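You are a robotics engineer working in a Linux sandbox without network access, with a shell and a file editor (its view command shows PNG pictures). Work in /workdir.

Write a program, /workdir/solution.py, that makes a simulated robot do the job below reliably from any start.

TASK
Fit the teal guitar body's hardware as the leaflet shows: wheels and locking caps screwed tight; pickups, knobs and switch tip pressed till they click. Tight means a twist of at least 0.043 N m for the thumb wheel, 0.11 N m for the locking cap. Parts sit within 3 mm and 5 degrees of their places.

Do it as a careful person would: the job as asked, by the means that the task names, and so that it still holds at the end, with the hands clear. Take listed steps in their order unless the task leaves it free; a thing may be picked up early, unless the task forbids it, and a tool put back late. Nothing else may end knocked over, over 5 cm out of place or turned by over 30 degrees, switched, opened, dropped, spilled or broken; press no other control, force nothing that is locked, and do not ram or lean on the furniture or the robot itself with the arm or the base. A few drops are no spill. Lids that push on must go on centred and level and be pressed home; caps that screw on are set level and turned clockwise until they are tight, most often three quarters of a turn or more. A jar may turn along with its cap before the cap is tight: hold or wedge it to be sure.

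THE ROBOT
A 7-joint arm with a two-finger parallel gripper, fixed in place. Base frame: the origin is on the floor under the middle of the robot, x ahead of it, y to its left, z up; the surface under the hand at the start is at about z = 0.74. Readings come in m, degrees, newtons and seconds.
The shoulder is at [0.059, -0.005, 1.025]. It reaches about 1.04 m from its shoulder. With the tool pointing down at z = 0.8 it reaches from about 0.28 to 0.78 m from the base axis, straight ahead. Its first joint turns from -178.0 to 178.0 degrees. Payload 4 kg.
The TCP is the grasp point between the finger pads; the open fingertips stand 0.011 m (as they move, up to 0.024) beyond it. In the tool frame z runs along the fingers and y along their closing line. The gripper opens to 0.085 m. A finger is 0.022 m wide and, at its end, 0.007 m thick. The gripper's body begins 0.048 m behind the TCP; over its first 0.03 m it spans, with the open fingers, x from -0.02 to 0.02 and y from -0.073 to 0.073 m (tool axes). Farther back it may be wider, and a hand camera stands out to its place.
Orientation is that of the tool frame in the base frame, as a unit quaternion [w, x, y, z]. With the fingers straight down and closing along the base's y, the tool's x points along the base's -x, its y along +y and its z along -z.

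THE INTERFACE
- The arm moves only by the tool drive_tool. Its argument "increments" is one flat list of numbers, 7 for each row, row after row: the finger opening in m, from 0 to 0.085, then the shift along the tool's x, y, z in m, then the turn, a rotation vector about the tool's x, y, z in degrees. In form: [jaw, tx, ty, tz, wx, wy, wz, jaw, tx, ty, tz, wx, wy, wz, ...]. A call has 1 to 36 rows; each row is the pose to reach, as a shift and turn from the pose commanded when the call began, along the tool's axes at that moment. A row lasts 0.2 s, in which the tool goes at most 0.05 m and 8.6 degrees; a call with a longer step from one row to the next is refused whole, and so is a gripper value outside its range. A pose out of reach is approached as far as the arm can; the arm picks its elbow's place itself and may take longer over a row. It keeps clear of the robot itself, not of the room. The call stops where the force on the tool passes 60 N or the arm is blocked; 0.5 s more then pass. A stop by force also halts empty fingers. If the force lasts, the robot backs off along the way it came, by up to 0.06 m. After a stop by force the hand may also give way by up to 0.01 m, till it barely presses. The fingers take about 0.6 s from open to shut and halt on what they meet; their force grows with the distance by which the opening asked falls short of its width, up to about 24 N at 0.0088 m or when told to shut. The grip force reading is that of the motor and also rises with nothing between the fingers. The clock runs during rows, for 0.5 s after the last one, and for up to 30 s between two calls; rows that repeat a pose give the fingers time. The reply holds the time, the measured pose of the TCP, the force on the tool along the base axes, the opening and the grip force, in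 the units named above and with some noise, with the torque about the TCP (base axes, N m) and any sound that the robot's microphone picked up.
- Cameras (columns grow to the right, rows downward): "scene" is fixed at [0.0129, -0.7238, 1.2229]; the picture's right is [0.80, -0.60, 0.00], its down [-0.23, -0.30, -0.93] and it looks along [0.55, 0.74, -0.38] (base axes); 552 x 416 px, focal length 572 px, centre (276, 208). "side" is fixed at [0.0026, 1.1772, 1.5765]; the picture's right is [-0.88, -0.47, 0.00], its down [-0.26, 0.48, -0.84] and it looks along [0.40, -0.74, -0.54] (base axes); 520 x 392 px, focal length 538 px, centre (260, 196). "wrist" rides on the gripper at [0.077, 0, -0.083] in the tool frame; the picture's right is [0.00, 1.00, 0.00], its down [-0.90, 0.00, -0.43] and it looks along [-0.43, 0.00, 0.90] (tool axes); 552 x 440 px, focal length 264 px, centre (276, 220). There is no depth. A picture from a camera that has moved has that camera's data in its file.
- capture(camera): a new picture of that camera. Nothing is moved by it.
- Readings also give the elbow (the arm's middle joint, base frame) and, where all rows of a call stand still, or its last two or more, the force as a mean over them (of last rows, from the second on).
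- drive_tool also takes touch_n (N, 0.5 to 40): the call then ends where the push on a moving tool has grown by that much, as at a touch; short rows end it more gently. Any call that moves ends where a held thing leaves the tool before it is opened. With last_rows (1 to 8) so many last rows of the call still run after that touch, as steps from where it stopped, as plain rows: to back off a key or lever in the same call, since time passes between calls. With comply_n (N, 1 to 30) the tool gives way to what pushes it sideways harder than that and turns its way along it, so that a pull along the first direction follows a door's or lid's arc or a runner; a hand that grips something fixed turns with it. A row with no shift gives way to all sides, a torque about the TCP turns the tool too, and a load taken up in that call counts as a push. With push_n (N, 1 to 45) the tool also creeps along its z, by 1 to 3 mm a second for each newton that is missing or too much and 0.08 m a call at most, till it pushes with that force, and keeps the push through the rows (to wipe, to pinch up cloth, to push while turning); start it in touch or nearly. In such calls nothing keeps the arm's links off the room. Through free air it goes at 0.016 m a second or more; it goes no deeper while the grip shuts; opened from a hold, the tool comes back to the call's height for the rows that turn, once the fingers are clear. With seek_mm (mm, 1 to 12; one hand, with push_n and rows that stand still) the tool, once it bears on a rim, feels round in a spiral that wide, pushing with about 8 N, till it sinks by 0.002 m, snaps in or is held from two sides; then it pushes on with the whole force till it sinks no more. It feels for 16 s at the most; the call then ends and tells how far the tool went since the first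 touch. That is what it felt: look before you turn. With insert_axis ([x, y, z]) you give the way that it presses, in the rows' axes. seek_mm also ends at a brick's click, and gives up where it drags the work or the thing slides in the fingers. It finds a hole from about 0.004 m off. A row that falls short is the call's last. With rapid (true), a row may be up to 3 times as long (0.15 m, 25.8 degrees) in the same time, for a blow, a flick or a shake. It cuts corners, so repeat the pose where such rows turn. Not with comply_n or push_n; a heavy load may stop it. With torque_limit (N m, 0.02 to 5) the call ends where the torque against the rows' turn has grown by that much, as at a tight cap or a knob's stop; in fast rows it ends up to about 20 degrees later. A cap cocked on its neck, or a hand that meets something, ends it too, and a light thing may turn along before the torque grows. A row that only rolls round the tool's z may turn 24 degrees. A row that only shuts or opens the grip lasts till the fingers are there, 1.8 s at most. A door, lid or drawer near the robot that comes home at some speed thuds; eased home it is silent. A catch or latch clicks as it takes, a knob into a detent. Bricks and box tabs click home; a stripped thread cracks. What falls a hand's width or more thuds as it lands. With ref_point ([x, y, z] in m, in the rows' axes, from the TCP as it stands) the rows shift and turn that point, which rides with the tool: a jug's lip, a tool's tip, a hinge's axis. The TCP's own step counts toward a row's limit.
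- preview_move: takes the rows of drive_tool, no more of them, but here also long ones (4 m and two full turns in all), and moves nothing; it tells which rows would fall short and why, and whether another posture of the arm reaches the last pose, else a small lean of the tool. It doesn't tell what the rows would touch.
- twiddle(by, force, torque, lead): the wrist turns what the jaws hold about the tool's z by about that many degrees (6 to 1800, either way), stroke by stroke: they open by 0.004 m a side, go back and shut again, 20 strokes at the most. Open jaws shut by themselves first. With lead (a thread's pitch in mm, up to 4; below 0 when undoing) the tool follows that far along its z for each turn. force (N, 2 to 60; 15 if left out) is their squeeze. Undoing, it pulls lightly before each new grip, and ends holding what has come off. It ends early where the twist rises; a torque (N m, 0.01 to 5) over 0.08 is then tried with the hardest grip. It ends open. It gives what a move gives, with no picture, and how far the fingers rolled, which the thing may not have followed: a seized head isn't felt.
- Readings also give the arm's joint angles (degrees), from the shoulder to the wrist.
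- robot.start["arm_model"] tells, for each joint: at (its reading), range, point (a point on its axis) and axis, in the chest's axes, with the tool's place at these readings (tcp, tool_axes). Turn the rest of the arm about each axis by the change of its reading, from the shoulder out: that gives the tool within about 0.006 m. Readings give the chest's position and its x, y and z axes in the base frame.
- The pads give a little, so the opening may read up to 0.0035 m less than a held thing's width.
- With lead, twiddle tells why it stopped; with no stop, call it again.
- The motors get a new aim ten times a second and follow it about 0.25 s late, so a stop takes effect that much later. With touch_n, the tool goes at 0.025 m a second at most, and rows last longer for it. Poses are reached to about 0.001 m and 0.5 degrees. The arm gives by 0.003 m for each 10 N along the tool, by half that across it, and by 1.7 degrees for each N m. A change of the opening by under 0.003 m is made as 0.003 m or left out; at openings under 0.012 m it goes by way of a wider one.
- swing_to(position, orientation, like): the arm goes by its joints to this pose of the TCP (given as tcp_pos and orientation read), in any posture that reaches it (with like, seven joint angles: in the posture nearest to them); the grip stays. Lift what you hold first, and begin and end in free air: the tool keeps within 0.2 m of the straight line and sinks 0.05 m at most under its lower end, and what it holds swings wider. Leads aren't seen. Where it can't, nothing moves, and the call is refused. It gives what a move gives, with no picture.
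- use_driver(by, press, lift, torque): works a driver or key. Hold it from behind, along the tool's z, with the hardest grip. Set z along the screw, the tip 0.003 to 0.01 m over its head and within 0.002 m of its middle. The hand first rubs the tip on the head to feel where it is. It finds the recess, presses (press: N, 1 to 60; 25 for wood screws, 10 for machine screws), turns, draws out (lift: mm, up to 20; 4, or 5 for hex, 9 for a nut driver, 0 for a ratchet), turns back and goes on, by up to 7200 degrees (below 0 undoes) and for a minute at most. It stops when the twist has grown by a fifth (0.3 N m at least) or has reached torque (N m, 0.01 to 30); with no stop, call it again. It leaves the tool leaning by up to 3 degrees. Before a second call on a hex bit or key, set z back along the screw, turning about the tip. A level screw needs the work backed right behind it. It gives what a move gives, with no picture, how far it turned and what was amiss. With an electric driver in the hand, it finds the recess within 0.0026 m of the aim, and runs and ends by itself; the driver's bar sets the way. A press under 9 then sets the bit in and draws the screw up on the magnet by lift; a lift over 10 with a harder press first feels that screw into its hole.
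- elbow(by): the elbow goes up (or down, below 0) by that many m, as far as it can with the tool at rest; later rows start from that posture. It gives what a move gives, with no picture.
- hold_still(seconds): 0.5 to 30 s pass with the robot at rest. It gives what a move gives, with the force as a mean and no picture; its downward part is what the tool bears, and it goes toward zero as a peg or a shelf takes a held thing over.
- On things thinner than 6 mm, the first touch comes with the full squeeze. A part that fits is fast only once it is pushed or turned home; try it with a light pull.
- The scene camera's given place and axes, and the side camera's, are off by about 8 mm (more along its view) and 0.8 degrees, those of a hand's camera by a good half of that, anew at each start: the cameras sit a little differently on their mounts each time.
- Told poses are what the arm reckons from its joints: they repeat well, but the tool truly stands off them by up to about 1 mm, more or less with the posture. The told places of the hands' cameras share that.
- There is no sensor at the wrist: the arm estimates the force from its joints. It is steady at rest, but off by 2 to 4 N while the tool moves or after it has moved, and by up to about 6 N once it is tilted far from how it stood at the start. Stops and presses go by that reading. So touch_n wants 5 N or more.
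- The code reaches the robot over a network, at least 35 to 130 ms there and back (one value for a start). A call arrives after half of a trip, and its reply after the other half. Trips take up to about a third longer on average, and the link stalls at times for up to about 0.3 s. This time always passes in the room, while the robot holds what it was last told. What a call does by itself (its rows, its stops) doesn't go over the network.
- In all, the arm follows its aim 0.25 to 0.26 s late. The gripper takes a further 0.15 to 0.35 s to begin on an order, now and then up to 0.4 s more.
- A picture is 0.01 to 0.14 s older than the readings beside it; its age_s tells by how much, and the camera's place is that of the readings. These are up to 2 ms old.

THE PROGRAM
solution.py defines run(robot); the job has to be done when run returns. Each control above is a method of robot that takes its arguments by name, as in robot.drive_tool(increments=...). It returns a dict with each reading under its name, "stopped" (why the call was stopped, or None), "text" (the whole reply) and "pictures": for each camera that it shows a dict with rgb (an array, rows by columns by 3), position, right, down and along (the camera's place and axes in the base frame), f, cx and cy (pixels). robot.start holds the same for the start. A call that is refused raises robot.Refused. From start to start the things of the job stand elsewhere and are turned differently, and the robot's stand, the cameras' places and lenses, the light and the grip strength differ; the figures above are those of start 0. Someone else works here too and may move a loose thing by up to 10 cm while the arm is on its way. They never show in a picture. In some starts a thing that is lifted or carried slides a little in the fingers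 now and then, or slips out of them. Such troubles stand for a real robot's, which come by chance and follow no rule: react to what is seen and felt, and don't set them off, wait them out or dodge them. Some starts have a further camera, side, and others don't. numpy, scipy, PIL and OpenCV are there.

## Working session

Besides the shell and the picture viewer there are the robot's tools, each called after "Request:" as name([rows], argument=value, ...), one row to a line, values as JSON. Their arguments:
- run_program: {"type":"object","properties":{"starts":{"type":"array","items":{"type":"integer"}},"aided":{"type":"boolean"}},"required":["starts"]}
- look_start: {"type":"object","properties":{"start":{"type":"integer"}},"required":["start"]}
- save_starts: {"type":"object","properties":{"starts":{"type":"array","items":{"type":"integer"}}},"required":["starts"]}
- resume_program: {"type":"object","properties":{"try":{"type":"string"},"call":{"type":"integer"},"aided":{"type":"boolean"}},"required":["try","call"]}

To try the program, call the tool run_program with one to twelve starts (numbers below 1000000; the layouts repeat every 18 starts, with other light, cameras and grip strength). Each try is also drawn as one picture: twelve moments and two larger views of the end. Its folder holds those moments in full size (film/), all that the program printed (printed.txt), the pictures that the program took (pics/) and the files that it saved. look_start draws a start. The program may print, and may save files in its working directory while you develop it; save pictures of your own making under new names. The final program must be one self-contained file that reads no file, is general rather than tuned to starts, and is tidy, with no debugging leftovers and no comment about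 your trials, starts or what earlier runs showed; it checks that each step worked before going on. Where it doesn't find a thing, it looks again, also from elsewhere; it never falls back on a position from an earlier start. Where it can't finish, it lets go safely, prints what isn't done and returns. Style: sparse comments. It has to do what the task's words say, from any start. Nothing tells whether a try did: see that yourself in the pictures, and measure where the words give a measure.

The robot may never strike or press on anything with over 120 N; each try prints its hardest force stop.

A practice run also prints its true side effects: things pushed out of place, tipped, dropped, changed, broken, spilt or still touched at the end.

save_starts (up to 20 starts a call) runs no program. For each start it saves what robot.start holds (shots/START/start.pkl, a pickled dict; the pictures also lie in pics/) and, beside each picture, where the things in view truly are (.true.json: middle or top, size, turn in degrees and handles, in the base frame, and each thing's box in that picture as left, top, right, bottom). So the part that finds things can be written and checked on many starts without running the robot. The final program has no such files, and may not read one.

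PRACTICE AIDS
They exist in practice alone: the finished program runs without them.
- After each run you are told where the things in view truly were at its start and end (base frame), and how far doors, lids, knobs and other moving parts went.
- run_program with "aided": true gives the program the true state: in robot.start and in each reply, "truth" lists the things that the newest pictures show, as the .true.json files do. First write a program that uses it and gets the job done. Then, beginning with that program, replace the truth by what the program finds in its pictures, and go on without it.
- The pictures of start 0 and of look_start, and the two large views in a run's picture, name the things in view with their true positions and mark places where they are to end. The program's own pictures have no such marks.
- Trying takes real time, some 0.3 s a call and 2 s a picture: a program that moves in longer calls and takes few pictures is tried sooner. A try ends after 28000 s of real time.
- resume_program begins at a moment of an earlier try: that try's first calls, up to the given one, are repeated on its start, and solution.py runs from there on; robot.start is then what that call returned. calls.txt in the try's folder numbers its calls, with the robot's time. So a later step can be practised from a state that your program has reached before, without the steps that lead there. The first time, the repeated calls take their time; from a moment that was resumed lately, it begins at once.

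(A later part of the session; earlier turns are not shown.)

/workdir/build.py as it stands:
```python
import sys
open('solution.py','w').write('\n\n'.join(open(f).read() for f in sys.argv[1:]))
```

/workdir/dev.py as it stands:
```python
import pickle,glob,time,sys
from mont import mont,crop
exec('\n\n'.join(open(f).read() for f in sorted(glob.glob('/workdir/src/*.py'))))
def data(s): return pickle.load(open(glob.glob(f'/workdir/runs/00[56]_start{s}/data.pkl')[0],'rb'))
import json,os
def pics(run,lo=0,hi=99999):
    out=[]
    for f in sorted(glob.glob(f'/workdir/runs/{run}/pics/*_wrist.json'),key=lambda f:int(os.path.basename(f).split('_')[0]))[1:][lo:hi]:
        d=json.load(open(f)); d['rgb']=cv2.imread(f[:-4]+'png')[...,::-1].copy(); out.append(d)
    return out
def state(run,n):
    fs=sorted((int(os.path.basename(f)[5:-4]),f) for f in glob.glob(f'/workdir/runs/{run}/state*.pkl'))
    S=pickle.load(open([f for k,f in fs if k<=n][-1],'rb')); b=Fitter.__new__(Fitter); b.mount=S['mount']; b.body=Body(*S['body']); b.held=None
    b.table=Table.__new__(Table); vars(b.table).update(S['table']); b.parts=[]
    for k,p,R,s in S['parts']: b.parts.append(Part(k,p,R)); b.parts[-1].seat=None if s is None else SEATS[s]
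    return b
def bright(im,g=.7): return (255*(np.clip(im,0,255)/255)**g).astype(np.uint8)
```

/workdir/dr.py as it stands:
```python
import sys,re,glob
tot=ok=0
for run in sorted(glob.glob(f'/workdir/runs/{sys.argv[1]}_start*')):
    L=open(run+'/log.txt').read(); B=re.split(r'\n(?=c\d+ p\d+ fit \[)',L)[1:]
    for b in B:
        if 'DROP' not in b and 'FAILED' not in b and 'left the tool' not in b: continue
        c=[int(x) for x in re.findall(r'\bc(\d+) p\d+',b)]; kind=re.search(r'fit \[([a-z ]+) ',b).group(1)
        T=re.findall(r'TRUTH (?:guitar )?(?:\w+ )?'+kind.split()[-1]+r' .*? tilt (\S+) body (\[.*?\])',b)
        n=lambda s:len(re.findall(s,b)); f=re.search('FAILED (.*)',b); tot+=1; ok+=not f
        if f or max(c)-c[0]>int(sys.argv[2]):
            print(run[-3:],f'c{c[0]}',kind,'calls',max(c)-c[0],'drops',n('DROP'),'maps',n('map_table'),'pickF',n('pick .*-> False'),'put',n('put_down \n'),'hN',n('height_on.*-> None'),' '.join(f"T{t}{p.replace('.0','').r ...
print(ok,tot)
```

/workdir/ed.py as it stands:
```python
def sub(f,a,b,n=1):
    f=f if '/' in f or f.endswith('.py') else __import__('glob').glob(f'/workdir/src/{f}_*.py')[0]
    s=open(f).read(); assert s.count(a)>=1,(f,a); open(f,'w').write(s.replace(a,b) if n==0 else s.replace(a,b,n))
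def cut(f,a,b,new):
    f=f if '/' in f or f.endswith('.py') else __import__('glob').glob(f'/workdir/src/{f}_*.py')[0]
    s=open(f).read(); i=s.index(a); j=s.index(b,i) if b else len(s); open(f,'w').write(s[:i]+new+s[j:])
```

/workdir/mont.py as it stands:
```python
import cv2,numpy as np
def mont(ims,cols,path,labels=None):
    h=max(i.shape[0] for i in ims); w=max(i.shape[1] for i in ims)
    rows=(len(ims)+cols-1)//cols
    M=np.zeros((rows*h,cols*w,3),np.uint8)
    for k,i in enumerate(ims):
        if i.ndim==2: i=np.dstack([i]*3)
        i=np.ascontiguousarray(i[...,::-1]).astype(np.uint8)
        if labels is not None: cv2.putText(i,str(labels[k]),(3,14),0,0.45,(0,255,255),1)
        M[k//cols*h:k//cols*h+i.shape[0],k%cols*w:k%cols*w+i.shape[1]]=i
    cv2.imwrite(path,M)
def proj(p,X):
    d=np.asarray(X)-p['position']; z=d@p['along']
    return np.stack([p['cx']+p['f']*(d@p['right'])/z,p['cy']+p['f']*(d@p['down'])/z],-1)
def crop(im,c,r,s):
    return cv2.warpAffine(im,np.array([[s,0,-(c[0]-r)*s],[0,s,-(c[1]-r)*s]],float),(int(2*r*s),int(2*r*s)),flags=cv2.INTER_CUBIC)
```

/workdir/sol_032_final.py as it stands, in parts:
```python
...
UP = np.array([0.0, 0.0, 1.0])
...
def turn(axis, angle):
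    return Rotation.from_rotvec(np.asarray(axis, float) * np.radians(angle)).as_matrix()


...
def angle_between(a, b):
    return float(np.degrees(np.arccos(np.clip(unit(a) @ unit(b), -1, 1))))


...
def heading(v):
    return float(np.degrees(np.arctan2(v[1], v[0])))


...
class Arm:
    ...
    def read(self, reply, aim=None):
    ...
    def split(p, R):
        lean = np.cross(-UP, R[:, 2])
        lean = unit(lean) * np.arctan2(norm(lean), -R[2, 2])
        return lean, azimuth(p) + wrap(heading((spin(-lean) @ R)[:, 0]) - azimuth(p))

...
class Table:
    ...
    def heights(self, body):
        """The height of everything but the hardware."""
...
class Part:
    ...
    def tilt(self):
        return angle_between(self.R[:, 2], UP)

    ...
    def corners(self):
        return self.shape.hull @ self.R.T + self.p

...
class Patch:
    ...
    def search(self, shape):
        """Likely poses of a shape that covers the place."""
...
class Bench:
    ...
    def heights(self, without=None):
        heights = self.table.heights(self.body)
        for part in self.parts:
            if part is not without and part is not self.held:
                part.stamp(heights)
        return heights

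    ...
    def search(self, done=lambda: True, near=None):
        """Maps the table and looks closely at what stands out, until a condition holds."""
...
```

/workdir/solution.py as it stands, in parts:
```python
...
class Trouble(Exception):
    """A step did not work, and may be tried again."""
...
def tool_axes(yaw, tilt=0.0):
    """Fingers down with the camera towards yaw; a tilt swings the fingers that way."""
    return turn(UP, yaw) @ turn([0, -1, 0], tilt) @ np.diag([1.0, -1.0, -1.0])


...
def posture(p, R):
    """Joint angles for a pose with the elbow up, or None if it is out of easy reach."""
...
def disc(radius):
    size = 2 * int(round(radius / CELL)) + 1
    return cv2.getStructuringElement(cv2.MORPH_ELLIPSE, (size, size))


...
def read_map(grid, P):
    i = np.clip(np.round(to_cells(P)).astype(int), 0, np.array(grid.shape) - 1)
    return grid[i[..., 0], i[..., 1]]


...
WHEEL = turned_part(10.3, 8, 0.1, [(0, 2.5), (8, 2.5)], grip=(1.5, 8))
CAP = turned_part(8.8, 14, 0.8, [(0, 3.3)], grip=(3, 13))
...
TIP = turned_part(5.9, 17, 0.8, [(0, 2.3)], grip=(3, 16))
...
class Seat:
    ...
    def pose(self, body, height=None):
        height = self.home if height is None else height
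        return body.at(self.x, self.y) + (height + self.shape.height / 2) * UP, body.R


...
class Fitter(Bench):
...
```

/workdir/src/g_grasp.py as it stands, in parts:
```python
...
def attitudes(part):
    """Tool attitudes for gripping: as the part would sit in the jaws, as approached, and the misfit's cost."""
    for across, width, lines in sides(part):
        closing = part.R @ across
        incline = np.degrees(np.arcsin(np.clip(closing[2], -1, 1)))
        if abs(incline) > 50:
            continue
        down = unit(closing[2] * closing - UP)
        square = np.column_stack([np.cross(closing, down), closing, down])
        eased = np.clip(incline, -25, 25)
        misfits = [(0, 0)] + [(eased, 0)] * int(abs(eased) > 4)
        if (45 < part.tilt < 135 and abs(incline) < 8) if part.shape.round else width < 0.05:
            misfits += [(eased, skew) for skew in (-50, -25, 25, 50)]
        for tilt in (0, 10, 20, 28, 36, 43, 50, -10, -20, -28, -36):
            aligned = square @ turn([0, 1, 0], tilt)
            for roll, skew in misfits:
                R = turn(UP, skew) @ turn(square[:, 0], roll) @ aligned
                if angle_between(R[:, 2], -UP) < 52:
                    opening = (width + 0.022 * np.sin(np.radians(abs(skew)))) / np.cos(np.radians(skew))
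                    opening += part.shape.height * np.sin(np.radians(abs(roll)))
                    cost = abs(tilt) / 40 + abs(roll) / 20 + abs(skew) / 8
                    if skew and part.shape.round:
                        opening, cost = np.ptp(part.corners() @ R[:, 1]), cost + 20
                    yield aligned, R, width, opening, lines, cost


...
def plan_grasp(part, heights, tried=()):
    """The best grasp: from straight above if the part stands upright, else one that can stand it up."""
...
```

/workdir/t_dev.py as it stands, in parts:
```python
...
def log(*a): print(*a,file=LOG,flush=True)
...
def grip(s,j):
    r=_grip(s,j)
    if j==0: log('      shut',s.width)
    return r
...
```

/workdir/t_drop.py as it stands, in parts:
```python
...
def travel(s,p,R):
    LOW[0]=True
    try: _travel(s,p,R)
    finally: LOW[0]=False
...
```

```bash
cd /workdir && cut -c1-200 runs/034_start70015/log.txt
```

```text
c0 p0 search 
    c0 p0 rise  -> None 
      body True 0.62 [0.  0.1 0. ]
  c0 p0 map_table  -> None (None, '[0.5958, 0.0326, 0.782]', [-4.9, 1.1, 1.6, 0.6, 1.2, 4.7])
c78 p25 fit [switch tip 154,84]
  c78 p25 fetch switch tip
    c78 p25 rise  -> None 
    c80 p25 look_at [0.565, -0.182, 0.746] 0.0500 -> () 
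    c92 p29 search _ [0.565, -0.182, 0.746]
        c92 p29 rise  -> None 
      c92 p29 map_table  -> None (None, '[0.5958, 0.0326, 0.782]', [-4.9, 1.1, 1.6, 0.6, 1.2, 4.7])
      c149 p47 look_at [0.5865, -0.185, 0.751] 0.0000 -> (<switch tip [0.5869, -0.1873, 0.7463] T91 s0.86>) 
      c177 p56 feel_down [0.5855, -0.1983, 0.7675] 0.0040 7 -> -0.0001 
      ! drive_tool  [0.5861, -0.2004, 0.771] 0.0 [0.5, -0.3, 3.3] ['stopped in row 3: the held thing left the tool; the commanded pose is now t']
      shut 0.0
    c173 p55 pick <switch tip [0.5869, -0.1873, 0.7463] T91 s0.86> G(straight=False tilt36 yaw-93 jaw0.033 off[3.2, 0.0, 23.9]) -> False w0.0329 j[-35.0, 62.0, 5.0, 60.0, -34.0, 82.0, -44.0]
    c181 p56 look_at [0.5869, -0.1873, 0.7463] 0.0000 -> (<switch tip [0.5915, -0.1778, 0.7462] T92 s0.77>) 
      c209 p65 feel_down [0.5867, -0.1898, 0.7677] 0.0040 7 -> -0.0004 
      shut 0.012
    c205 p64 pick <switch tip [0.5915, -0.1778, 0.7462] T92 s0.77> G(straight=False tilt10 yaw-112 jaw0.018 off[-9.0, 0.0, 23.4]) -> True w0.012 j[-15.0, 52.0, 19.0, 82.0, -32.0, 52.0, -64.0]
    c211 p65 put_down 
      ! drive_tool  [0.587, -0.2409, 0.8196] 0.0 [-0.1, 1.9, 1.7] ['stopped in row 19: the held thing left the tool; the commanded pose is now ']
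      put_down RAISED Trouble stopped in row 19: the held thing left the tool 
    fetch RAISED Trouble stopped in row 19: the held thing left the tool 
  c212 p65 recover 
  c214 p65 fetch switch tip
    c214 p65 look_at [0.5774, -0.2412, 0.756] 0.0500 -> () 
    c226 p69 search _ [0.5774, -0.2412, 0.756]
        c226 p69 rise  -> None 
      c226 p69 map_table  -> None (None, '[0.5958, 0.0326, 0.782]', [-4.9, 1.1, 1.6, 0.6, 1.2, 4.7])
      c283 p87 look_at [0.621, -0.2645, 0.751] 0.0000 -> (<switch tip [0.6194, -0.262, 0.7551] T92 s0.85>) 
      c311 p96 feel_down [0.6202, -0.2626, 0.7763] 0.0040 7 -> -0.0007 
      shut 0.012
    c307 p95 pick <switch tip [0.6194, -0.262, 0.7551] T92 s0.85> G(straight=False tilt0 yaw-38 jaw0.026 off[-1.0, 0.0, 21.3]) -> True w0.012 j[-22.0, 57.0, 6.0, 65.0, -6.0, 58.0, -10.0]
    c313 p96 put_down 
      c314 p96 feel_down [0.5733, -0.4035, 0.7617] -> 0.0048 
    c317 p96 look_at [0.5733, -0.4046, 0.7457] 0.0500 -> (<switch tip [0.5714, -0.4033, 0.7462] T91 s0.86>) 
      c345 p105 feel_down [0.5793, -0.3895, 0.7666] 0.0040 7 -> -0.0004 
      shut 0.012
    c341 p104 pick <switch tip [0.5714, -0.4033, 0.7462] T91 s0.86> G(straight=False tilt36 yaw60 jaw0.026 off[-0.8, 0.0, 25.9]) -> True w0.012 j[-21.0, 67.0, -0.0, 56.0, 39.0, 68.0, 63.0]
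    c347 p105 put_down 
      ! drive_tool  [0.5747, -0.3923, 0.82] 0.0 [1.2, -1.2, 2.0] ['stopped in row 6: the held thing left the tool; the commanded pose is now t']
      put_down RAISED Trouble stopped in row 6: the held thing left the tool 
    fetch RAISED Trouble stopped in row 6: the held thing left the tool 
  c348 p105 recover 
  c350 p105 fetch switch tip
    c350 p105 look_at [0.5708, -0.4044, 0.747] 0.0500 -> (<switch tip [0.5786, -0.3826, 0.7463] T91 s0.87>) 
      c378 p114 feel_down [0.5876, -0.3755, 0.7675] 0.0040 7 -> -0.0006 
      shut 0.012
    c374 p113 pick <switch tip [0.5786, -0.3826, 0.7463] T91 s0.87> G(straight=False tilt36 yaw38 jaw0.03 off[3.2, 0.0, 23.9]) -> True w0.012 j[-22.0, 81.0, -0.0, 23.0, 31.0, 95.0, 57.0]
    c380 p114 put_down 
      c381 p114 feel_down [0.5785, -0.3753, 0.7567] -> 0.0074 
    c384 p114 rise  -> None 
    c386 p114 look_at [0.5819, -0.3946, 0.7514] 0.0500 -> (<switch tip [0.5824, -0.3927, 0.7488] T0 s0.77>) 
      c402 p119 feel_down [0.5824, -0.3927, 0.7676] 0.0040 7 -> -0.0007 
      shut 0.012
    c398 p118 pick <switch tip [0.5824, -0.3927, 0.7488] T0 s0.77> G(straight=True tilt0 yaw-40 jaw0.026 off[0.0, 0.0, 18.8]) -> True w0.012 j[-36.0, 62.0, 3.0, 54.0, -3.0, 64.0, -2.0]
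  c404 p119 set_on [switch tip 154,84]
    c404 p119 look_in_hand  -> (V -0.0002 0.8292) 
    c407 p120 look_in_hand  -> (V -0.0000 0.8259) 
      body True 0.93 [-0.2  1.6 -0. ]
    c410 p121 feel_down [0.6801, -0.1194, 0.8216] -> 0.0033 tool xy [-0.2  0.6] h 15.0 F[-1.0, -0.5, 7.2]
      ! drive_tool 18 [0.6799, -0.1198, 0.8179] 0.012 [-2.6, -0.8, 13.3] ['heard: snap']
  c414 p121 height_on [switch tip 154,84] -> 0.0085 (0.7705 [-0.2, -0.1, 0.0] 1.0082)
c426 p125 rise  -> None 
END 428 125 2391.4 430
```

```bash
cd /workdir && cat > sl.py <<'E'
import re,glob,collections,sys
T=collections.defaultdict(lambda:[0,0]); 
for run in sorted(glob.glob('runs/0*_start*')):
    n=int(run[5:8])
    if n<int(sys.argv[1]): continue
    try: L=open(run+'/log.txt').read()
    except: continue
    if 'DROP' in L: continue
    L=L.split('\n'); ev=[]; cnt=0
    for i,l in enumerate(L):
        m=re.search(r'pick <([a-z ]+) \[.*?\] T(\d+) s.*?> G\(straight=(\w+) tilt(\d+) yaw\S+ jaw(\S+) off(\[.*?\])\) -> True',l)
        if not m: continue
        nxt=[]
        for x in L[i+1:i+40]:
            if re.search(r'c\d+ p\d+ (pick|look_at|height_on|screw|fetch)',x): break
            nxt.append(x)
        s=[x for x in nxt if 'left the tool' in x or 'slipped' in x]
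        key=(m[1],m[3],'T%d'%(round(int(m[2])/90)*90),'tilt' if int(m[4])>20 else 'vert'); T[key][0]+=1; T[key][1]+=bool(s); cnt+=1
        if s: ev.append(f"{m[1]}/T{m[2]}/t{m[4]}/{m[6].replace(' ','')}/"+(re.search(r'row \d+',s[0]) or [''])[0])
    if ev: print(run[5:],cnt,ev)
for k in sorted(T): print(k,T[k])
E
python3 sl.py 24
```

```text
026_start205 4 ['cream pickup/T180/t50/[-6.4,0.0,22.9]/row 2']
027_start205 3 ['cream pickup/T0/t0/[0.0,0.0,31.1]/row 19']
027_start209 3 ['cream pickup/T180/t50/[-6.4,0.0,22.9]/row 3']
028_start308 28 ['thumb wheel/T0/t0/[8.0,0.0,21.8]/row 8', 'thumb wheel/T0/t0/[0.0,0.0,21.5]/row 9', 'thumb wheel/T179/t10/[3.9,-0.0,22.3]/row 24', 'saddle bridge/T0/t0/[0.0,0.0,19.9]/row 5', 'locking cap/T0/t0/[0.0,0.0,20.1]/row 4']
028_start312 17 ['black pickup/T0/t0/[0.0,0.0,31.1]/row 4']
028_start313 17 ['thumb wheel/T0/t0/[0.0,0.0,21.5]/row 15']
029_start316 20 ['thumb wheel/T0/t0/[0.0,0.0,21.5]/row 6']
029_start326 22 ['black pickup/T2/t43/[-16.1,0.0,21.5]/row 3']
030_start4002 17 ['thumb wheel/T0/t0/[0.0,0.0,21.5]/row 18']
030_start4006 19 ['cream pickup/T0/t0/[0.0,0.0,31.1]/row 6']
030_start4007 16 ['thumb wheel/T0/t0/[0.0,0.0,21.5]/row 18']
031_start4002 19 ['switch tip/T90/t36/[-0.8,0.0,25.9]/row 10']
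031_start4012 19 ['tone knob/T30/t14/[-4.4,-0.0,21.8]/row 14']
031_start4014 17 ['black pickup/T0/t0/[0.0,0.0,31.1]/row 17']
031_start5006 26 ['thumb wheel/T0/t0/[0.0,0.0,21.5]/row 7', 'black pickup/T2/t43/[-16.2,0.0,21.5]/row 7', 'black pickup/T0/t50/[-16.9,0.0,27.2]/row 4', 'cream pickup/T0/t0/[0.0,0.0,31.1]/row 30']
034_start70015 5 ['switch tip/T92/t10/[-9.0,0.0,23.4]/row 19', 'switch tip/T91/t36/[-0.8,0.0,25.9]/row 6']
('black pickup', 'False', 'T0', 'tilt') [12, 3]
('black pickup', 'False', 'T0', 'vert') [13, 0]
('black pickup', 'True', 'T0', 'vert') [54, 2]
('cream pickup', 'False', 'T0', 'tilt') [1, 0]
('cream pickup', 'False', 'T0', 'vert') [6, 0]
('cream pickup', 'False', 'T180', 'tilt') [2, 2]
('cream pickup', 'True', 'T0', 'vert') [51, 3]
('locking cap', 'False', 'T0', 'vert') [11, 0]
('locking cap', 'False', 'T90', 'tilt') [5, 0]
('locking cap', 'True', 'T0', 'vert') [96, 1]
('saddle bridge', 'False', 'T0', 'tilt') [4, 0]
('saddle bridge', 'False', 'T0', 'vert') [7, 0]
('saddle bridge', 'False', 'T90', 'vert') [4, 0]
('saddle bridge', 'True', 'T0', 'vert') [44, 1]
('stop tailpiece', 'False', 'T180', 'tilt') [4, 0]
('stop tailpiece', 'False', 'T90', 'vert') [2, 0]
('stop tailpiece', 'True', 'T0', 'vert') [46, 0]
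('switch tip', 'False', 'T180', 'tilt') [1, 0]
('switch tip', 'False', 'T90', 'tilt') [34, 2]
('switch tip', 'False', 'T90', 'vert') [10, 1]
('switch tip', 'True', 'T0', 'vert') [46, 0]
('thumb wheel', 'False', 'T0', 'vert') [16, 1]
('thumb wheel', 'False', 'T180', 'vert') [1, 1]
('thumb wheel', 'True', 'T0', 'vert') [90, 6]
('tone knob', 'False', 'T0', 'tilt') [9, 0]
('tone knob', 'False', 'T0', 'vert') [9, 1]
('tone knob', 'False', 'T180', 'vert') [1, 0]
('tone knob', 'False', 'T90', 'tilt') [1, 0]
('tone knob', 'True', 'T0', 'vert') [89, 0]
('volume knob', 'False', 'T0', 'tilt') [2, 0]
('volume knob', 'False', 'T0', 'vert') [9, 0]
('volume knob', 'False', 'T90', 'tilt') [3, 0]
('volume knob', 'False', 'T90', 'vert') [3, 0]
('volume knob', 'True', 'T0', 'vert') [90, 0]
```

```bash
cd /workdir && python3 - <<'E'
from ed import *
sub('g','''                        opening, cost = np.ptp(part.corners() @ R[:, 1]), cost + 20
''','''                        # A last resort, which needs the part deep between the pads.
                        opening, cost = np.ptp(part.corners() @ R[:, 1]), cost + 20 + abs(tilt) / 2
''')
E
cat > t62.py <<'E'
from dev import *
F=state('034_start70015',160); H=F.heights()
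for xy in ((0.5869,-0.1873),(0.555,-0.186),(0.574,-0.179),(0.5915,-0.1778)):
  for a in (20,45,70,110,135,160):
    part=Part('switch tip',np.r_[xy,0.7462],turn(UP,a)@turn([0,1,0],90)); t=time.time(); g=plan_grasp(part,H)
    print(xy,a,g and (float(g.jaw),round(float(g.width),4),'tilt',round(angle_between(g.R[:,2],-UP)),'close',round(heading(g.R[:,1])),'skew',round(angle_between(g.R@g.axes[:,2],part.R[:,2])),(g.offset*1e3).round(1).tolist()),'%.0fs'%(time.time()-t),flush=True)
E
export OMP_NUM_THREADS=1 OPENBLAS_NUM_THREADS=1; python3 t62.py
```

```text
(0.5869, -0.1873) 20 (0.023, 0.017, 'tilt', 10, 'close', -160, 'skew', 0, [-0.0, 0.0, 25.1]) 2s
(0.5869, -0.1873) 45 (0.029, 0.0118, 'tilt', 0, 'close', -175, 'skew', 50, [-3.0, 0.0, 21.3]) 2s
(0.5869, -0.1873) 70 (0.018, 0.0118, 'tilt', 10, 'close', 160, 'skew', 0, [1.0, 0.0, 21.1]) 1s
(0.5869, -0.1873) 110 (0.018, 0.0118, 'tilt', 28, 'close', -160, 'skew', 0, [0.9, 0.0, 24.8]) 2s
(0.5869, -0.1873) 135 (0.029, 0.0118, 'tilt', 0, 'close', 175, 'skew', 50, [1.0, -0.0, 21.3]) 2s
(0.5869, -0.1873) 160 (0.023, 0.017, 'tilt', 43, 'close', -20, 'skew', 0, [-4.0, 0.0, 23.1]) 1s
(0.555, -0.186) 20 (0.018, 0.0118, 'tilt', 15, 'close', -70, 'skew', 0, [3.0, -0.0, 23.3]) 1s
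(0.555, -0.186) 45 (0.02, 0.0118, 'tilt', 15, 'close', -45, 'skew', 0, [-1.0, -0.0, 23.3]) 1s
(0.555, -0.186) 70 (0.026, 0.0118, 'tilt', 15, 'close', 160, 'skew', 0, [1.0, -0.0, 23.3]) 0s
(0.555, -0.186) 110 (0.018, 0.0118, 'tilt', 15, 'close', -160, 'skew', 0, [1.0, 0.0, 23.3]) 1s
(0.555, -0.186) 135 (0.018, 0.0118, 'tilt', 18, 'close', -135, 'skew', 0, [9.0, 0.0, 23.1]) 2s
(0.555, -0.186) 160 (0.031, 0.017, 'tilt', 10, 'close', 160, 'skew', 0, [4.0, -0.0, 21.1]) 1s
(0.574, -0.179) 20 (0.032, 0.017, 'tilt', 0, 'close', 175, 'skew', 25, [-8.0, 0.0, 19.1]) 2s
(0.574, -0.179) 45 (0.026, 0.0118, 'tilt', 0, 'close', -20, 'skew', 25, [7.0, -0.0, 21.3]) 2s
(0.574, -0.179) 70 (0.02, 0.0118, 'tilt', 10, 'close', 160, 'skew', 0, [-7.0, 0.0, 23.1]) 1s
(0.574, -0.179) 110 (0.026, 0.0118, 'tilt', 0, 'close', 175, 'skew', 25, [-7.0, 0.0, 21.3]) 2s
(0.574, -0.179) 135 (0.029, 0.0118, 'tilt', 0, 'close', 175, 'skew', 50, [-7.0, -0.0, 21.3]) 2s
(0.574, -0.179) 160 (0.025, 0.017, 'tilt', 0, 'close', -20, 'skew', 0, [8.0, 0.0, 21.1]) 1s
(0.5915, -0.1778) 20 (0.032, 0.017, 'tilt', 0, 'close', 175, 'skew', 25, [-8.0, 0.0, 25.1]) 2s
(0.5915, -0.1778) 45 (0.029, 0.0118, 'tilt', 0, 'close', -175, 'skew', 50, [-11.0, 0.0, 21.3]) 2s
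(0.5915, -0.1778) 70 (0.026, 0.0118, 'tilt', 0, 'close', -175, 'skew', 25, [-11.0, 0.0, 21.3]) 2s
(0.5915, -0.1778) 110 (0.018, 0.0118, 'tilt', 10, 'close', -160, 'skew', 0, [-11.0, 0.0, 23.1]) 2s
(0.5915, -0.1778) 135 (0.029, 0.0118, 'tilt', 0, 'close', 175, 'skew', 50, [-11.0, -0.0, 21.3]) 2s
(0.5915, -0.1778) 160 (0.028, 0.017, 'tilt', 0, 'close', -175, 'skew', 25, [-8.0, -0.0, 25.1]) 2s
```

```bash
cd /workdir && cat > t_hard.py <<'E'
# ---- practice harness: lets parts fall into awkward places
RNG=[None]; DROPS={}; KNOWN=[]
_set_on=Fitter.set_on
def set_on(s,seat):
    arm=s.arm
    if RNG[0] is None: RNG[0]=np.random.default_rng(int(abs(s.mount[0])*1e9))
    rng=RNG[0]
    if DROPS.get('n',0)==0 and rng.random()<(0.75 if seat.shape in (WHEEL,CAP,TIP) else 0.4):
        H=s.heights(); hi=cv2.dilate(H,disc(0.018)); hi2=cv2.dilate(H,disc(0.006)); t=rng.random(400)[:,None]
        Q=arm.p[:2]*t+(1-t)*seat.pose(s.body)[0][:2]+rng.normal(size=(400,2))*0.025
        ok=(read_map(hi,Q)>read_map(H,Q)+0.012)&(read_map(hi2,Q)<read_map(H,Q)+0.002)
        if ok.any():
            q=Q[ok][0]; R=tool_axes(heading(arm.R[:,0]),rng.choice([0,25])); z=max(read_map(cv2.dilate(H,disc(0.05)),q),0.79)+0.015+seat.shape.height/2
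            p=np.r_[q,z]-R@s.grasp.offset
            if posture(p,R):
                DROPS['n']=1; s.travel(p,R); arm.grip(min(arm.width+.008,.085))
                arm.stopped='the held thing left the tool'; log('      DROP',s.held.kind,arm.p.round(3)); raise Trouble(arm.stopped)
    return _set_on(s,seat)
Fitter.set_on=set_on
E
sed -n '/^_shot=/,$p' t_drop.py >> t_hard.py; python3 build.py src/*.py t_dev.py t_hard.py; python3 -c "import ast;ast.parse(open('solution.py').read())"
```

```text
(no output)
```

Request:
run_program(starts=[7200,7203,7206,7209,7213,7216], aided=true)

```text
start 7200: the program ran to its end; ended at 2851 s after 1569 calls; force stops 0; side effects: none; picture: runs/035_start7200/film.png
truly, at the start (base frame, m): guitar body middle [0.621, 0.142, 0.773], turned -89.0 degrees; saddle bridge middle [0.788, 0.522, 0.746], turned -160.0 degrees; stop tailpiece middle [0.497, -0.104, 0.755], turned 76.0 degrees; thumb wheel middle [0.497, 0.472, 0.753], turned -49.0 degrees; locking cap middle [0.64, -0.203, 0.756], turned -89.0 degrees; thumb wheel middle [0.575, 0.444, 0.753], turned -68.0 degrees; locking cap middle [0.428, -0.234, 0.747], turned -97.0 degrees; guitar pickup middle [0.663, -0.129, 0.764], turned -89.0 degrees; guitar pickup middle [0.44, 0.394, 0.761], turned 90.0 degrees; volume knob middle [0.538, -0.351, 0.747], turned -132.0 degrees; volume knob middle [0.477, -0.284, 0.747], turned 62.0 degrees; tone knob middle [0.57, 0.484, 0.756], turned -170.0 degrees; tone knob middle [0.491, 0.521, 0.753], turned -97.0 degrees; switch tip middle [0.59, -0.204, 0.757], turned -89.0 degrees; brown hardware board middle [0.599, -0.164, 0.744], turned -89.0 degrees; green mini plug middle [0.694, -0.282, 0.754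], turned -90.0 degrees
truly, at the end (base frame, m): guitar body middle [0.622, 0.142, 0.773], turned -89.0 degrees; saddle bridge middle [0.624, 0.192, 0.799], turned 91.0 degrees; stop tailpiece middle [0.623, 0.24, 0.792], turned 90.0 degrees; thumb wheel middle [0.586, 0.192, 0.788], turned -67.0 degrees; locking cap middle [0.663, 0.24, 0.805], turned -71.0 degrees; thumb wheel middle [0.66, 0.192, 0.788], turned -104.0 degrees; locking cap middle [0.581, 0.239, 0.805], turned -93.0 degrees; guitar pickup middle [0.625, 0.052, 0.78], turned -89.0 degrees; guitar pickup middle [0.623, 0.144, 0.78], turned -90.0 degrees; volume knob middle [0.533, 0.181, 0.791], turned -72.0 degrees; volume knob middle [0.493, 0.212, 0.791], turned 123.0 degrees; tone knob middle [0.501, 0.276, 0.791], turned -29.0 degrees; tone knob middle [0.535, 0.243, 0.791], turned -142.0 degrees; switch tip middle [0.709, -0.009, 0.799], turned 10.0 degrees; brown hardware board middle [0.599, -0.164, 0.744], turned -89.0 degrees

start 7203: the program ran to its end; ended at 3456 s after 1998 calls; force stops 0; side effects: none; picture: runs/035_start7203/film.png
truly, at the start (base frame, m): guitar body middle [0.512, 0.083, 0.773], turned -93.0 degrees; saddle bridge middle [0.438, 0.364, 0.755], turned -89.0 degrees; stop tailpiece middle [0.423, -0.191, 0.755], turned -90.0 degrees; thumb wheel middle [0.684, 0.368, 0.744], turned -117.0 degrees; locking cap middle [0.461, -0.268, 0.756], turned 71.0 degrees; thumb wheel middle [0.479, 0.407, 0.753], turned -128.0 degrees; locking cap middle [0.6, -0.237, 0.756], turned -176.0 degrees; guitar pickup middle [0.407, -0.341, 0.755], turned 85.0 degrees; guitar pickup middle [0.547, 0.534, 0.755], turned 24.0 degrees; volume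 knob middle [0.314, -0.137, 0.747], turned -24.0 degrees; volume knob middle [0.689, -0.271, 0.747], turned 155.0 degrees; tone knob middle [0.448, 0.503, 0.747], turned 89.0 degrees; tone knob middle [0.397, 0.437, 0.756], turned -89.0 degrees; switch tip middle [0.515, -0.188, 0.755], turned -44.0 degrees; beige hardware board middle [0.508, 0.399, 0.744], turned -89.0 degrees
truly, at the end (base frame, m): guitar body middle [0.607, -0.017, 0.773], turned -94.0 degrees; saddle bridge middle [0.612, 0.032, 0.799], turned -93.0 degrees; stop tailpiece middle [0.615, 0.08, 0.792], turned -94.0 degrees; thumb wheel middle [0.575, 0.035, 0.788], turned -121.0 degrees; locking cap middle [0.574, 0.083, 0.805], turned 129.0 degrees; thumb wheel middle [0.649, 0.03, 0.788], turned -111.0 degrees; locking cap middle [0.656, 0.078, 0.805], turned -171.0 degrees; guitar pickup middle [0.603, -0.107, 0.78], turned 86.0 degrees; guitar pickup middle [0.609, -0.015, 0.78], turned -94.0 degrees; volume knob middle [0.484, 0.063, 0.791], turned 7.0 degrees; volume knob middle [0.522, 0.029, 0.791], turned -162.0 degrees; tone knob middle [0.529, 0.09, 0.791], turned 41.0 degrees; tone knob middle [0.497, 0.126, 0.791], turned 121.0 degrees; switch tip middle [0.682, -0.175, 0.799], turned -6.0 degrees; brown hardware board middle [0.492, -0.273, 0.744], turned -99.0 degrees; green mini plug middle [0.591, -0.34, 0.754], turned -100.0 degrees

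start 7206: the program ran to its end; ended at 1962 s after 1008 calls; force stops 0; side effects: none; picture: runs/035_start7206/film.png
truly, at the start (base frame, m): guitar body middle [0.472, -0.019, 0.773], turned -93.0 degrees; saddle bridge middle [0.568, 0.395, 0.746], turned -77.0 degrees; stop tailpiece middle [0.373, -0.291, 0.755], turned -90.0 degrees; thumb wheel middle [0.357, 0.28, 0.753], turned 54.0 degrees; locking cap middle [0.458, -0.333, 0.756], turned -178.0 degrees; thumb wheel middle [0.429, 0.278, 0.753], turned -101.0 degrees; locking cap middle [0.27, -0.282, 0.747], turned -18.0 degrees; guitar pickup middle [0.436, -0.443, 0.755], turned 101.0 degrees; guitar pickup middle [0.644, 0.299, 0.755], turned 32.0 degrees; volume knob middle [0.304, -0.443, 0.747], turned -49.0 degrees; volume knob middle [0.56, -0.328, 0.756], turned 106.0 degrees; tone knob middle [0.42, 0.363, 0.756], turned -30.0 degrees; tone knob middle [0.36, 0.372, 0.753], turned 88.0 degrees; switch tip middle [0.454, -0.277, 0.755], turned 83.0 degrees; beige hardware board middle [0.443, 0.295, 0.744], turned -90.0 degrees
truly, at the end (base frame, m): guitar body middle [0.472, -0.019, 0.773], turned -93.0 degrees; saddle bridge middle [0.477, 0.031, 0.799], turned -93.0 degrees; stop tailpiece middle [0.479, 0.079, 0.792], turned -93.0 degrees; thumb wheel middle [0.439, 0.033, 0.788], turned 26.0 degrees; locking cap middle [0.519, 0.077, 0.805], turned -162.0 degrees; thumb wheel middle [0.513, 0.029, 0.788], turned 170.0 degrees; locking cap middle [0.437, 0.081, 0.805], turned 28.0 degrees; guitar pickup middle [0.469, -0.109, 0.78], turned 87.0 degrees; guitar pickup middle [0.474, -0.017, 0.78], turned 87.0 degrees; volume knob middle [0.347,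 0.059, 0.791], turned 26.0 degrees; volume knob middle [0.386, 0.025, 0.791], turned 142.0 degrees; tone knob middle [0.392, 0.087, 0.791], turned -65.0 degrees; tone knob middle [0.359, 0.123, 0.791], turned 30.0 degrees; switch tip middle [0.55, -0.175, 0.799], turned -42.0 degrees; brown hardware board middle [0.443, -0.325, 0.744], turned -90.0 degrees; guitar leaflet middle [0.82, -0.117, 0.873], turned -103.0 degrees

start 7209: the program ran to its end; ended at 3989 s after 2273 calls; force stops 0; side effects: none; picture: runs/035_start7209/film.png
truly, at the start (base frame, m): guitar body middle [0.585, -0.175, 0.773], turned -87.0 degrees; saddle bridge middle [0.581, 0.278, 0.746], turned 113.0 degrees; stop tailpiece middle [0.449, -0.474, 0.755], turned 34.0 degrees; thumb wheel middle [0.716, 0.179, 0.744], turned -117.0 degrees; locking cap middle [0.592, -0.493, 0.756], turned 13.0 degrees; thumb wheel middle [0.553, 0.171, 0.753], turned 76.0 degrees; locking cap middle [0.37, -0.483, 0.747], turned -91.0 degrees; guitar pickup middle [0.506, -0.605, 0.755], turned 73.0 degrees; guitar pickup middle [0.469, 0.081, 0.764], turned 84.0 degrees; volume knob middle [0.385, -0.583, 0.747], turned -45.0 degrees; volume knob middle [0.667, -0.527, 0.756], turned 108.0 degrees; tone knob middle [0.5, 0.253, 0.747], turned -14.0 degrees; tone knob middle [0.433, 0.185, 0.756], turned -90.0 degrees; switch tip middle [0.547, -0.489, 0.755], turned 134.0 degrees; beige hardware board middle [0.543, 0.145, 0.744], turned -90.0 degrees
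truly, at the end (base frame, m): guitar body middle [0.59, -0.175, 0.773], turned -86.0 degrees; saddle bridge middle [0.588, -0.125, 0.799], turned 94.0 degrees; stop tailpiece middle [0.464, -0.357, 0.771], turned 113.0 degrees; thumb wheel middle [0.625, -0.122, 0.788], turned -140.0 degrees; locking cap middle [0.592, -0.493, 0.756], turned 13.0 degrees; thumb wheel middle [0.551, -0.127, 0.788], turned 53.0 degrees; locking cap middle [0.37, -0.483, 0.747], turned -91.0 degrees; guitar pickup middle [0.598, -0.264, 0.78], turned 94.0 degrees; guitar pickup middle [0.591, -0.172, 0.78], turned 94.0 degrees; volume knob middle [0.499, -0.141, 0.791], turned -4.0 degrees; volume knob middle [0.457, -0.112, 0.791], turned 165.0 degrees; tone knob middle [0.461, -0.047, 0.791], turned 74.0 degrees; tone knob middle [0.498, -0.079, 0.791], turned -127.0 degrees; switch tip middle [0.686, -0.32, 0.799], turned 115.0 degrees; beige hardware board middle [0.543, 0.145, 0.744], turned -90.0 degrees
FAILED no stop tailpiece was found

start 7213: the program ran to its end; ended at 2666 s after 1448 calls; force stops 0; side effects: none; picture: runs/035_start7213/film.png
truly, at the start (base frame, m): guitar body middle [0.593, 0.03, 0.773], turned -90.0 degrees; saddle bridge middle [0.448, 0.43, 0.747], turned 85.0 degrees; stop tailpiece middle [0.523, -0.19, 0.749], turned -92.0 degrees; thumb wheel middle [0.596, 0.496, 0.744], turned 15.0 degrees; locking cap middle [0.642, -0.29, 0.756], turned -106.0 degrees; thumb wheel middle [0.629, 0.394, 0.753], turned 28.0 degrees; locking cap middle [0.468, -0.323, 0.756], turned 149.0 degrees; guitar pickup middle [0.795, -0.245, 0.755], turned 104.0 degrees; guitar pickup middle [0.528, 0.31, 0.764], turned 180.0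 degrees; volume knob middle [0.584, -0.439, 0.747], turned -174.0 degrees; volume knob middle [0.489, -0.384, 0.747], turned 130.0 degrees; tone knob middle [0.56, 0.398, 0.756], turned -74.0 degrees; tone knob middle [0.495, 0.459, 0.747], turned 83.0 degrees; switch tip middle [0.625, -0.251, 0.755], turned -50.0 degrees; brown hardware board middle [0.593, -0.275, 0.744], turned -90.0 degrees; green mini plug middle [0.694, -0.382, 0.754], turned -90.0 degrees
truly, at the end (base frame, m): guitar body middle [0.593, 0.03, 0.773], turned -90.0 degrees; saddle bridge middle [0.595, 0.08, 0.799], turned -90.0 degrees; stop tailpiece middle [0.596, 0.128, 0.792], turned 90.0 degrees; thumb wheel middle [0.632, 0.08, 0.788], turned -33.0 degrees; locking cap middle [0.554, 0.128, 0.805], turned -117.0 degrees; thumb wheel middle [0.558, 0.08, 0.788], turned -80.0 degrees; locking cap middle [0.636, 0.128, 0.805], turned -177.0 degrees; guitar pickup middle [0.595, -0.06, 0.78], turned 90.0 degrees; guitar pickup middle [0.595, 0.032, 0.78], turned 90.0 degrees; volume knob middle [0.465, 0.102, 0.791], turned -123.0 degrees; volume knob middle [0.505, 0.07, 0.791], turned -176.0 degrees; tone knob middle [0.474, 0.166, 0.791], turned -168.0 degrees; tone knob middle [0.508, 0.132, 0.791], turned 52.0 degrees; switch tip middle [0.679, -0.122, 0.799], turned -103.0 degrees; brown hardware board middle [0.593, -0.275, 0.744], turned -90.0 degrees

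start 7216: the program ran to its end; ended at 2052 s after 1064 calls; force stops 0; side effects: none; picture: runs/035_start7216/film.png
truly, at the start (base frame, m): guitar body middle [0.601, 0.12, 0.773], turned -90.0 degrees; saddle bridge middle [0.488, 0.445, 0.755], turned 93.0 degrees; stop tailpiece middle [0.523, -0.141, 0.755], turned -90.0 degrees; thumb wheel middle [0.44, 0.362, 0.744], turned -18.0 degrees; locking cap middle [0.628, -0.19, 0.756], turned -116.0 degrees; thumb wheel middle [0.615, 0.399, 0.753], turned -13.0 degrees; locking cap middle [0.525, -0.317, 0.747], turned 121.0 degrees; guitar pickup middle [0.658, -0.141, 0.764], turned -90.0 degrees; guitar pickup middle [0.602, 0.601, 0.755], turned 83.0 degrees; volume knob middle [0.798, -0.127, 0.747], turned -10.0 degrees; volume knob middle [0.427, -0.179, 0.747], turned -107.0 degrees; tone knob middle [0.563, 0.481, 0.756], turned -92.0 degrees; tone knob middle [0.485, 0.523, 0.752], turned 145.0 degrees; switch tip middle [0.564, -0.196, 0.755], turned 135.0 degrees; beige hardware board middle [0.599, 0.439, 0.744], turned -92.0 degrees
truly, at the end (base frame, m): guitar body middle [0.601, 0.12, 0.773], turned -90.0 degrees; saddle bridge middle [0.603, 0.169, 0.799], turned 90.0 degrees; stop tailpiece middle [0.603, 0.217, 0.792], turned -90.0 degrees; thumb wheel middle [0.64, 0.17, 0.788], turned -36.0 degrees; locking cap middle [0.643, 0.218, 0.805], turned -53.0 degrees; thumb wheel middle [0.566, 0.17, 0.788], turned -94.0 degrees; locking cap middle [0.561, 0.218, 0.805], turned 164.0 degrees; guitar pickup middle [0.603, 0.03, 0.78], turned -90.0 degrees; guitar pickup middle [0.603, 0.122, 0.78], turned -90.0 degrees; volume knob middle [0.472, 0.191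, 0.791], turned 97.0 degrees; volume knob middle [0.513, 0.159, 0.791], turned -60.0 degrees; tone knob middle [0.515, 0.221, 0.791], turned -109.0 degrees; tone knob middle [0.481, 0.255, 0.791], turned 92.0 degrees; switch tip middle [0.687, -0.032, 0.799], turned -130.0 degrees; brown hardware board middle [0.593, -0.175, 0.744], turned -90.0 degrees
```

```bash
cd /workdir; python3 dr.py 035 0; grep -n "map_table\|body \|stopped in row\|RAISED" runs/035_start7203/log.txt | grep -v TRUTH | cut -c1-200 | head -70
```

```text
200 c372 saddle bridge calls 111 drops 1 maps 0 pickF 0 put 2 hN 1 T0[-263,-44,-27] T0[-75,-30,6] T0[-263,-50,-27] 
200 c524 locking cap calls 57 drops 1 maps 0 pickF 0 put 0 hN 0 T88[-77,21,9] T0[-98,40,23] 
200 c593 locking cap calls 499 drops 1 maps 3 pickF 0 put 2 hN 1 T88[-188,-39,9] T0[-283,-87,-26] T0[-120,-44,7] 
200 c1265 tone knob calls 66 drops 1 maps 0 pickF 0 put 1 hN 0 T86[-429,-63,-30] T0[-283,-84,-26] T0[-101,-89,9] 
200 c1483 switch tip calls 84 drops 1 maps 0 pickF 0 put 1 hN 0 T0[218,40,-34] T0[322,52,-25] T0[153,83,17] 
203 c270 thumb wheel calls 77 drops 1 maps 0 pickF 0 put 0 hN 1 T0[-56,55,4] T0[-49,36,6] 
203 c505 locking cap calls 81 drops 1 maps 0 pickF 0 put 0 hN 1 T0[-32,64,7] T0[-96,41,23] 
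203 c598 locking cap calls 75 drops 1 maps 0 pickF 0 put 1 hN 0 T0[145,-4,-11] T0[271,179,-35] T0[-96,-42,23] 
203 c685 black pickup calls 796 drops 1 maps 4 pickF 0 put 2 hN 0 T0[-315,34,-18] T60[-73,25,31] T81[-69,6,35] 
203 c1675 tone knob calls 116 drops 1 maps 0 pickF 1 put 1 hN 1 T86[-193,-125,-30] T0[-254,-97,-35] T0[-134,-122,9] 
203 c1803 switch tip calls 193 drops 1 maps 1 pickF 1 put 2 hN 0 T0[272,-112,-25] T0[212,15,-25] T0[269,-18,-25] 
206 c258 thumb wheel calls 84 drops 1 maps 0 pickF 0 put 0 hN 1 T0[-71,27,4] T0[-48,35,6] 
206 c453 locking cap calls 81 drops 1 maps 0 pickF 0 put 0 hN 1 T0[-70,-3,7] T0[-96,40,23] 
206 c546 locking cap calls 77 drops 1 maps 0 pickF 0 put 0 hN 1 T0[-61,-54,7] T0[-96,-43,23] 
206 c665 cream pickup calls 74 drops 1 maps 0 pickF 0 put 1 hN 0 T16[169,8,11] T0[552,-54,-27] T0[92,-1,-2] 
206 c898 switch tip calls 108 drops 1 maps 0 pickF 0 put 2 hN 0 T0[335,-57,-25] T0[217,60,-34] T0[154,83,17] 
209 c369 stop tailpiece calls 1378 drops 1 maps 4 pickF 1 put 1 hN 0 T180[176,-126,-36] T33[178,-131,-11] FAIL ailpiece was found
209 c1748 black pickup calls 97 drops 1 maps 0 pickF 0 put 1 hN 1 T79[-4,6,21] T0[-325,21,-18] T0[-1,-1,-2] 
209 c1991 tone knob calls 79 drops 1 maps 0 pickF 0 put 0 hN 1 T11[-112,-47,9] T0[-100,-87,9] 
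209 c2134 switch tip calls 137 drops 1 maps 0 pickF 0 put 2 hN 1 T90[259,-146,-27] T0[256,-156,-25] T8[141,95,9] 
213 c270 thumb wheel calls 73 drops 1 maps 0 pickF 0 put 1 hN 0 T180[-203,84,-38] T0[-304,13,-29] T0[-48,36,6] 
213 c355 thumb wheel calls 252 drops 1 maps 1 pickF 0 put 3 hN 1 T180[-294,31,-29] T90[-152,15,10] T0[-322,22,-29] 
213 c693 stop tailpiece calls 100 drops 1 maps 0 pickF 0 put 2 hN 0 T0[515,-97,-36] T6[8,24,11] T0[-285,39,-27] 
213 c856 locking cap calls 115 drops 1 maps 0 pickF 0 put 1 hN 1 T90[-118,-10,9] T0[-295,13,-26] T0[-97,-41,23] 
213 c1011 cream pickup calls 122 drops 1 maps 0 pickF 0 put 2 hN 1 T0[508,-83,-27] T20[104,4,14] T0[516,-90,-26] 
213 c1212 tone knob calls 73 drops 1 maps 0 pickF 0 put 0 hN 1 T0[-122,-53,7] T0[-100,-87,9] 
213 c1325 switch tip calls 121 drops 1 maps 0 pickF 0 put 2 hN 1 T0[473,-86,-34] T0[168,87,9] T0[153,85,18] 
216 c316 thumb wheel calls 75 drops 1 maps 0 pickF 0 put 1 hN 0 T0[-216,35,-38] T0[-296,-35,-29] T0[-49,-37,6] 
216 c403 saddle bridge calls 85 drops 1 maps 0 pickF 0 put 1 hN 1 T0[-74,30,6] T0[516,-77,-36] T0[-49,1,16] 
216 c500 stop tailpiece calls 75 drops 0 maps 0 pickF 0 put 1 hN 0 T19[147,-19,4] T0[507,-64,-36] T0[-97,1,10] 
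216 c808 volume knob calls 87 drops 0 maps 0 pickF 0 put 1 hN 1 T0[479,-32,-35] T0[-51,-122,7] T0[-71,-130,9] 
30 31
3:  c0 p0 map_table  -> None (None, '[0.5147, 0.084, 0.7819]', [-1.1, 4.0, 2.1, 3.0, -0.4, -6.2])
190:      c731 p187 map_table  -> None (None, '[0.5148, 0.0834, 0.7822]', [-1.1, 4.0, 2.1, 3.0, -0.4, -6.2])
199:      c884 p237 map_table  -> None (None, '[0.5148, 0.0834, 0.7822]', [-1.1, 4.0, 2.1, 3.0, -0.4, -6.2])
209:      c1037 p287 map_table  -> None (None, '[0.5148, 0.0834, 0.7822]', [-1.1, 4.0, 2.1, 3.0, -0.4, -6.2])
248:      c1310 p377 map_table  -> None (None, '[0.6093, -0.0162, 0.7818]', [-1.1, 4.0, 2.1, 3.0, -0.4, -6.2])
257:      ! drive_tool  [0.442, 0.2175, 0.7667] 0.0 [-3.6, -0.4, -2.5] ['stopped in row 10: the held thing left the tool; the commanded pose is now ']
373:      body True 0.69 [-0.  -0.1 -0. ]
386:      c1818 p507 map_table  -> None (None, '[0.6094, -0.0156, 0.7816]', [-1.1, 4.0, 2.1, 3.0, -0.4, -6.2])
```

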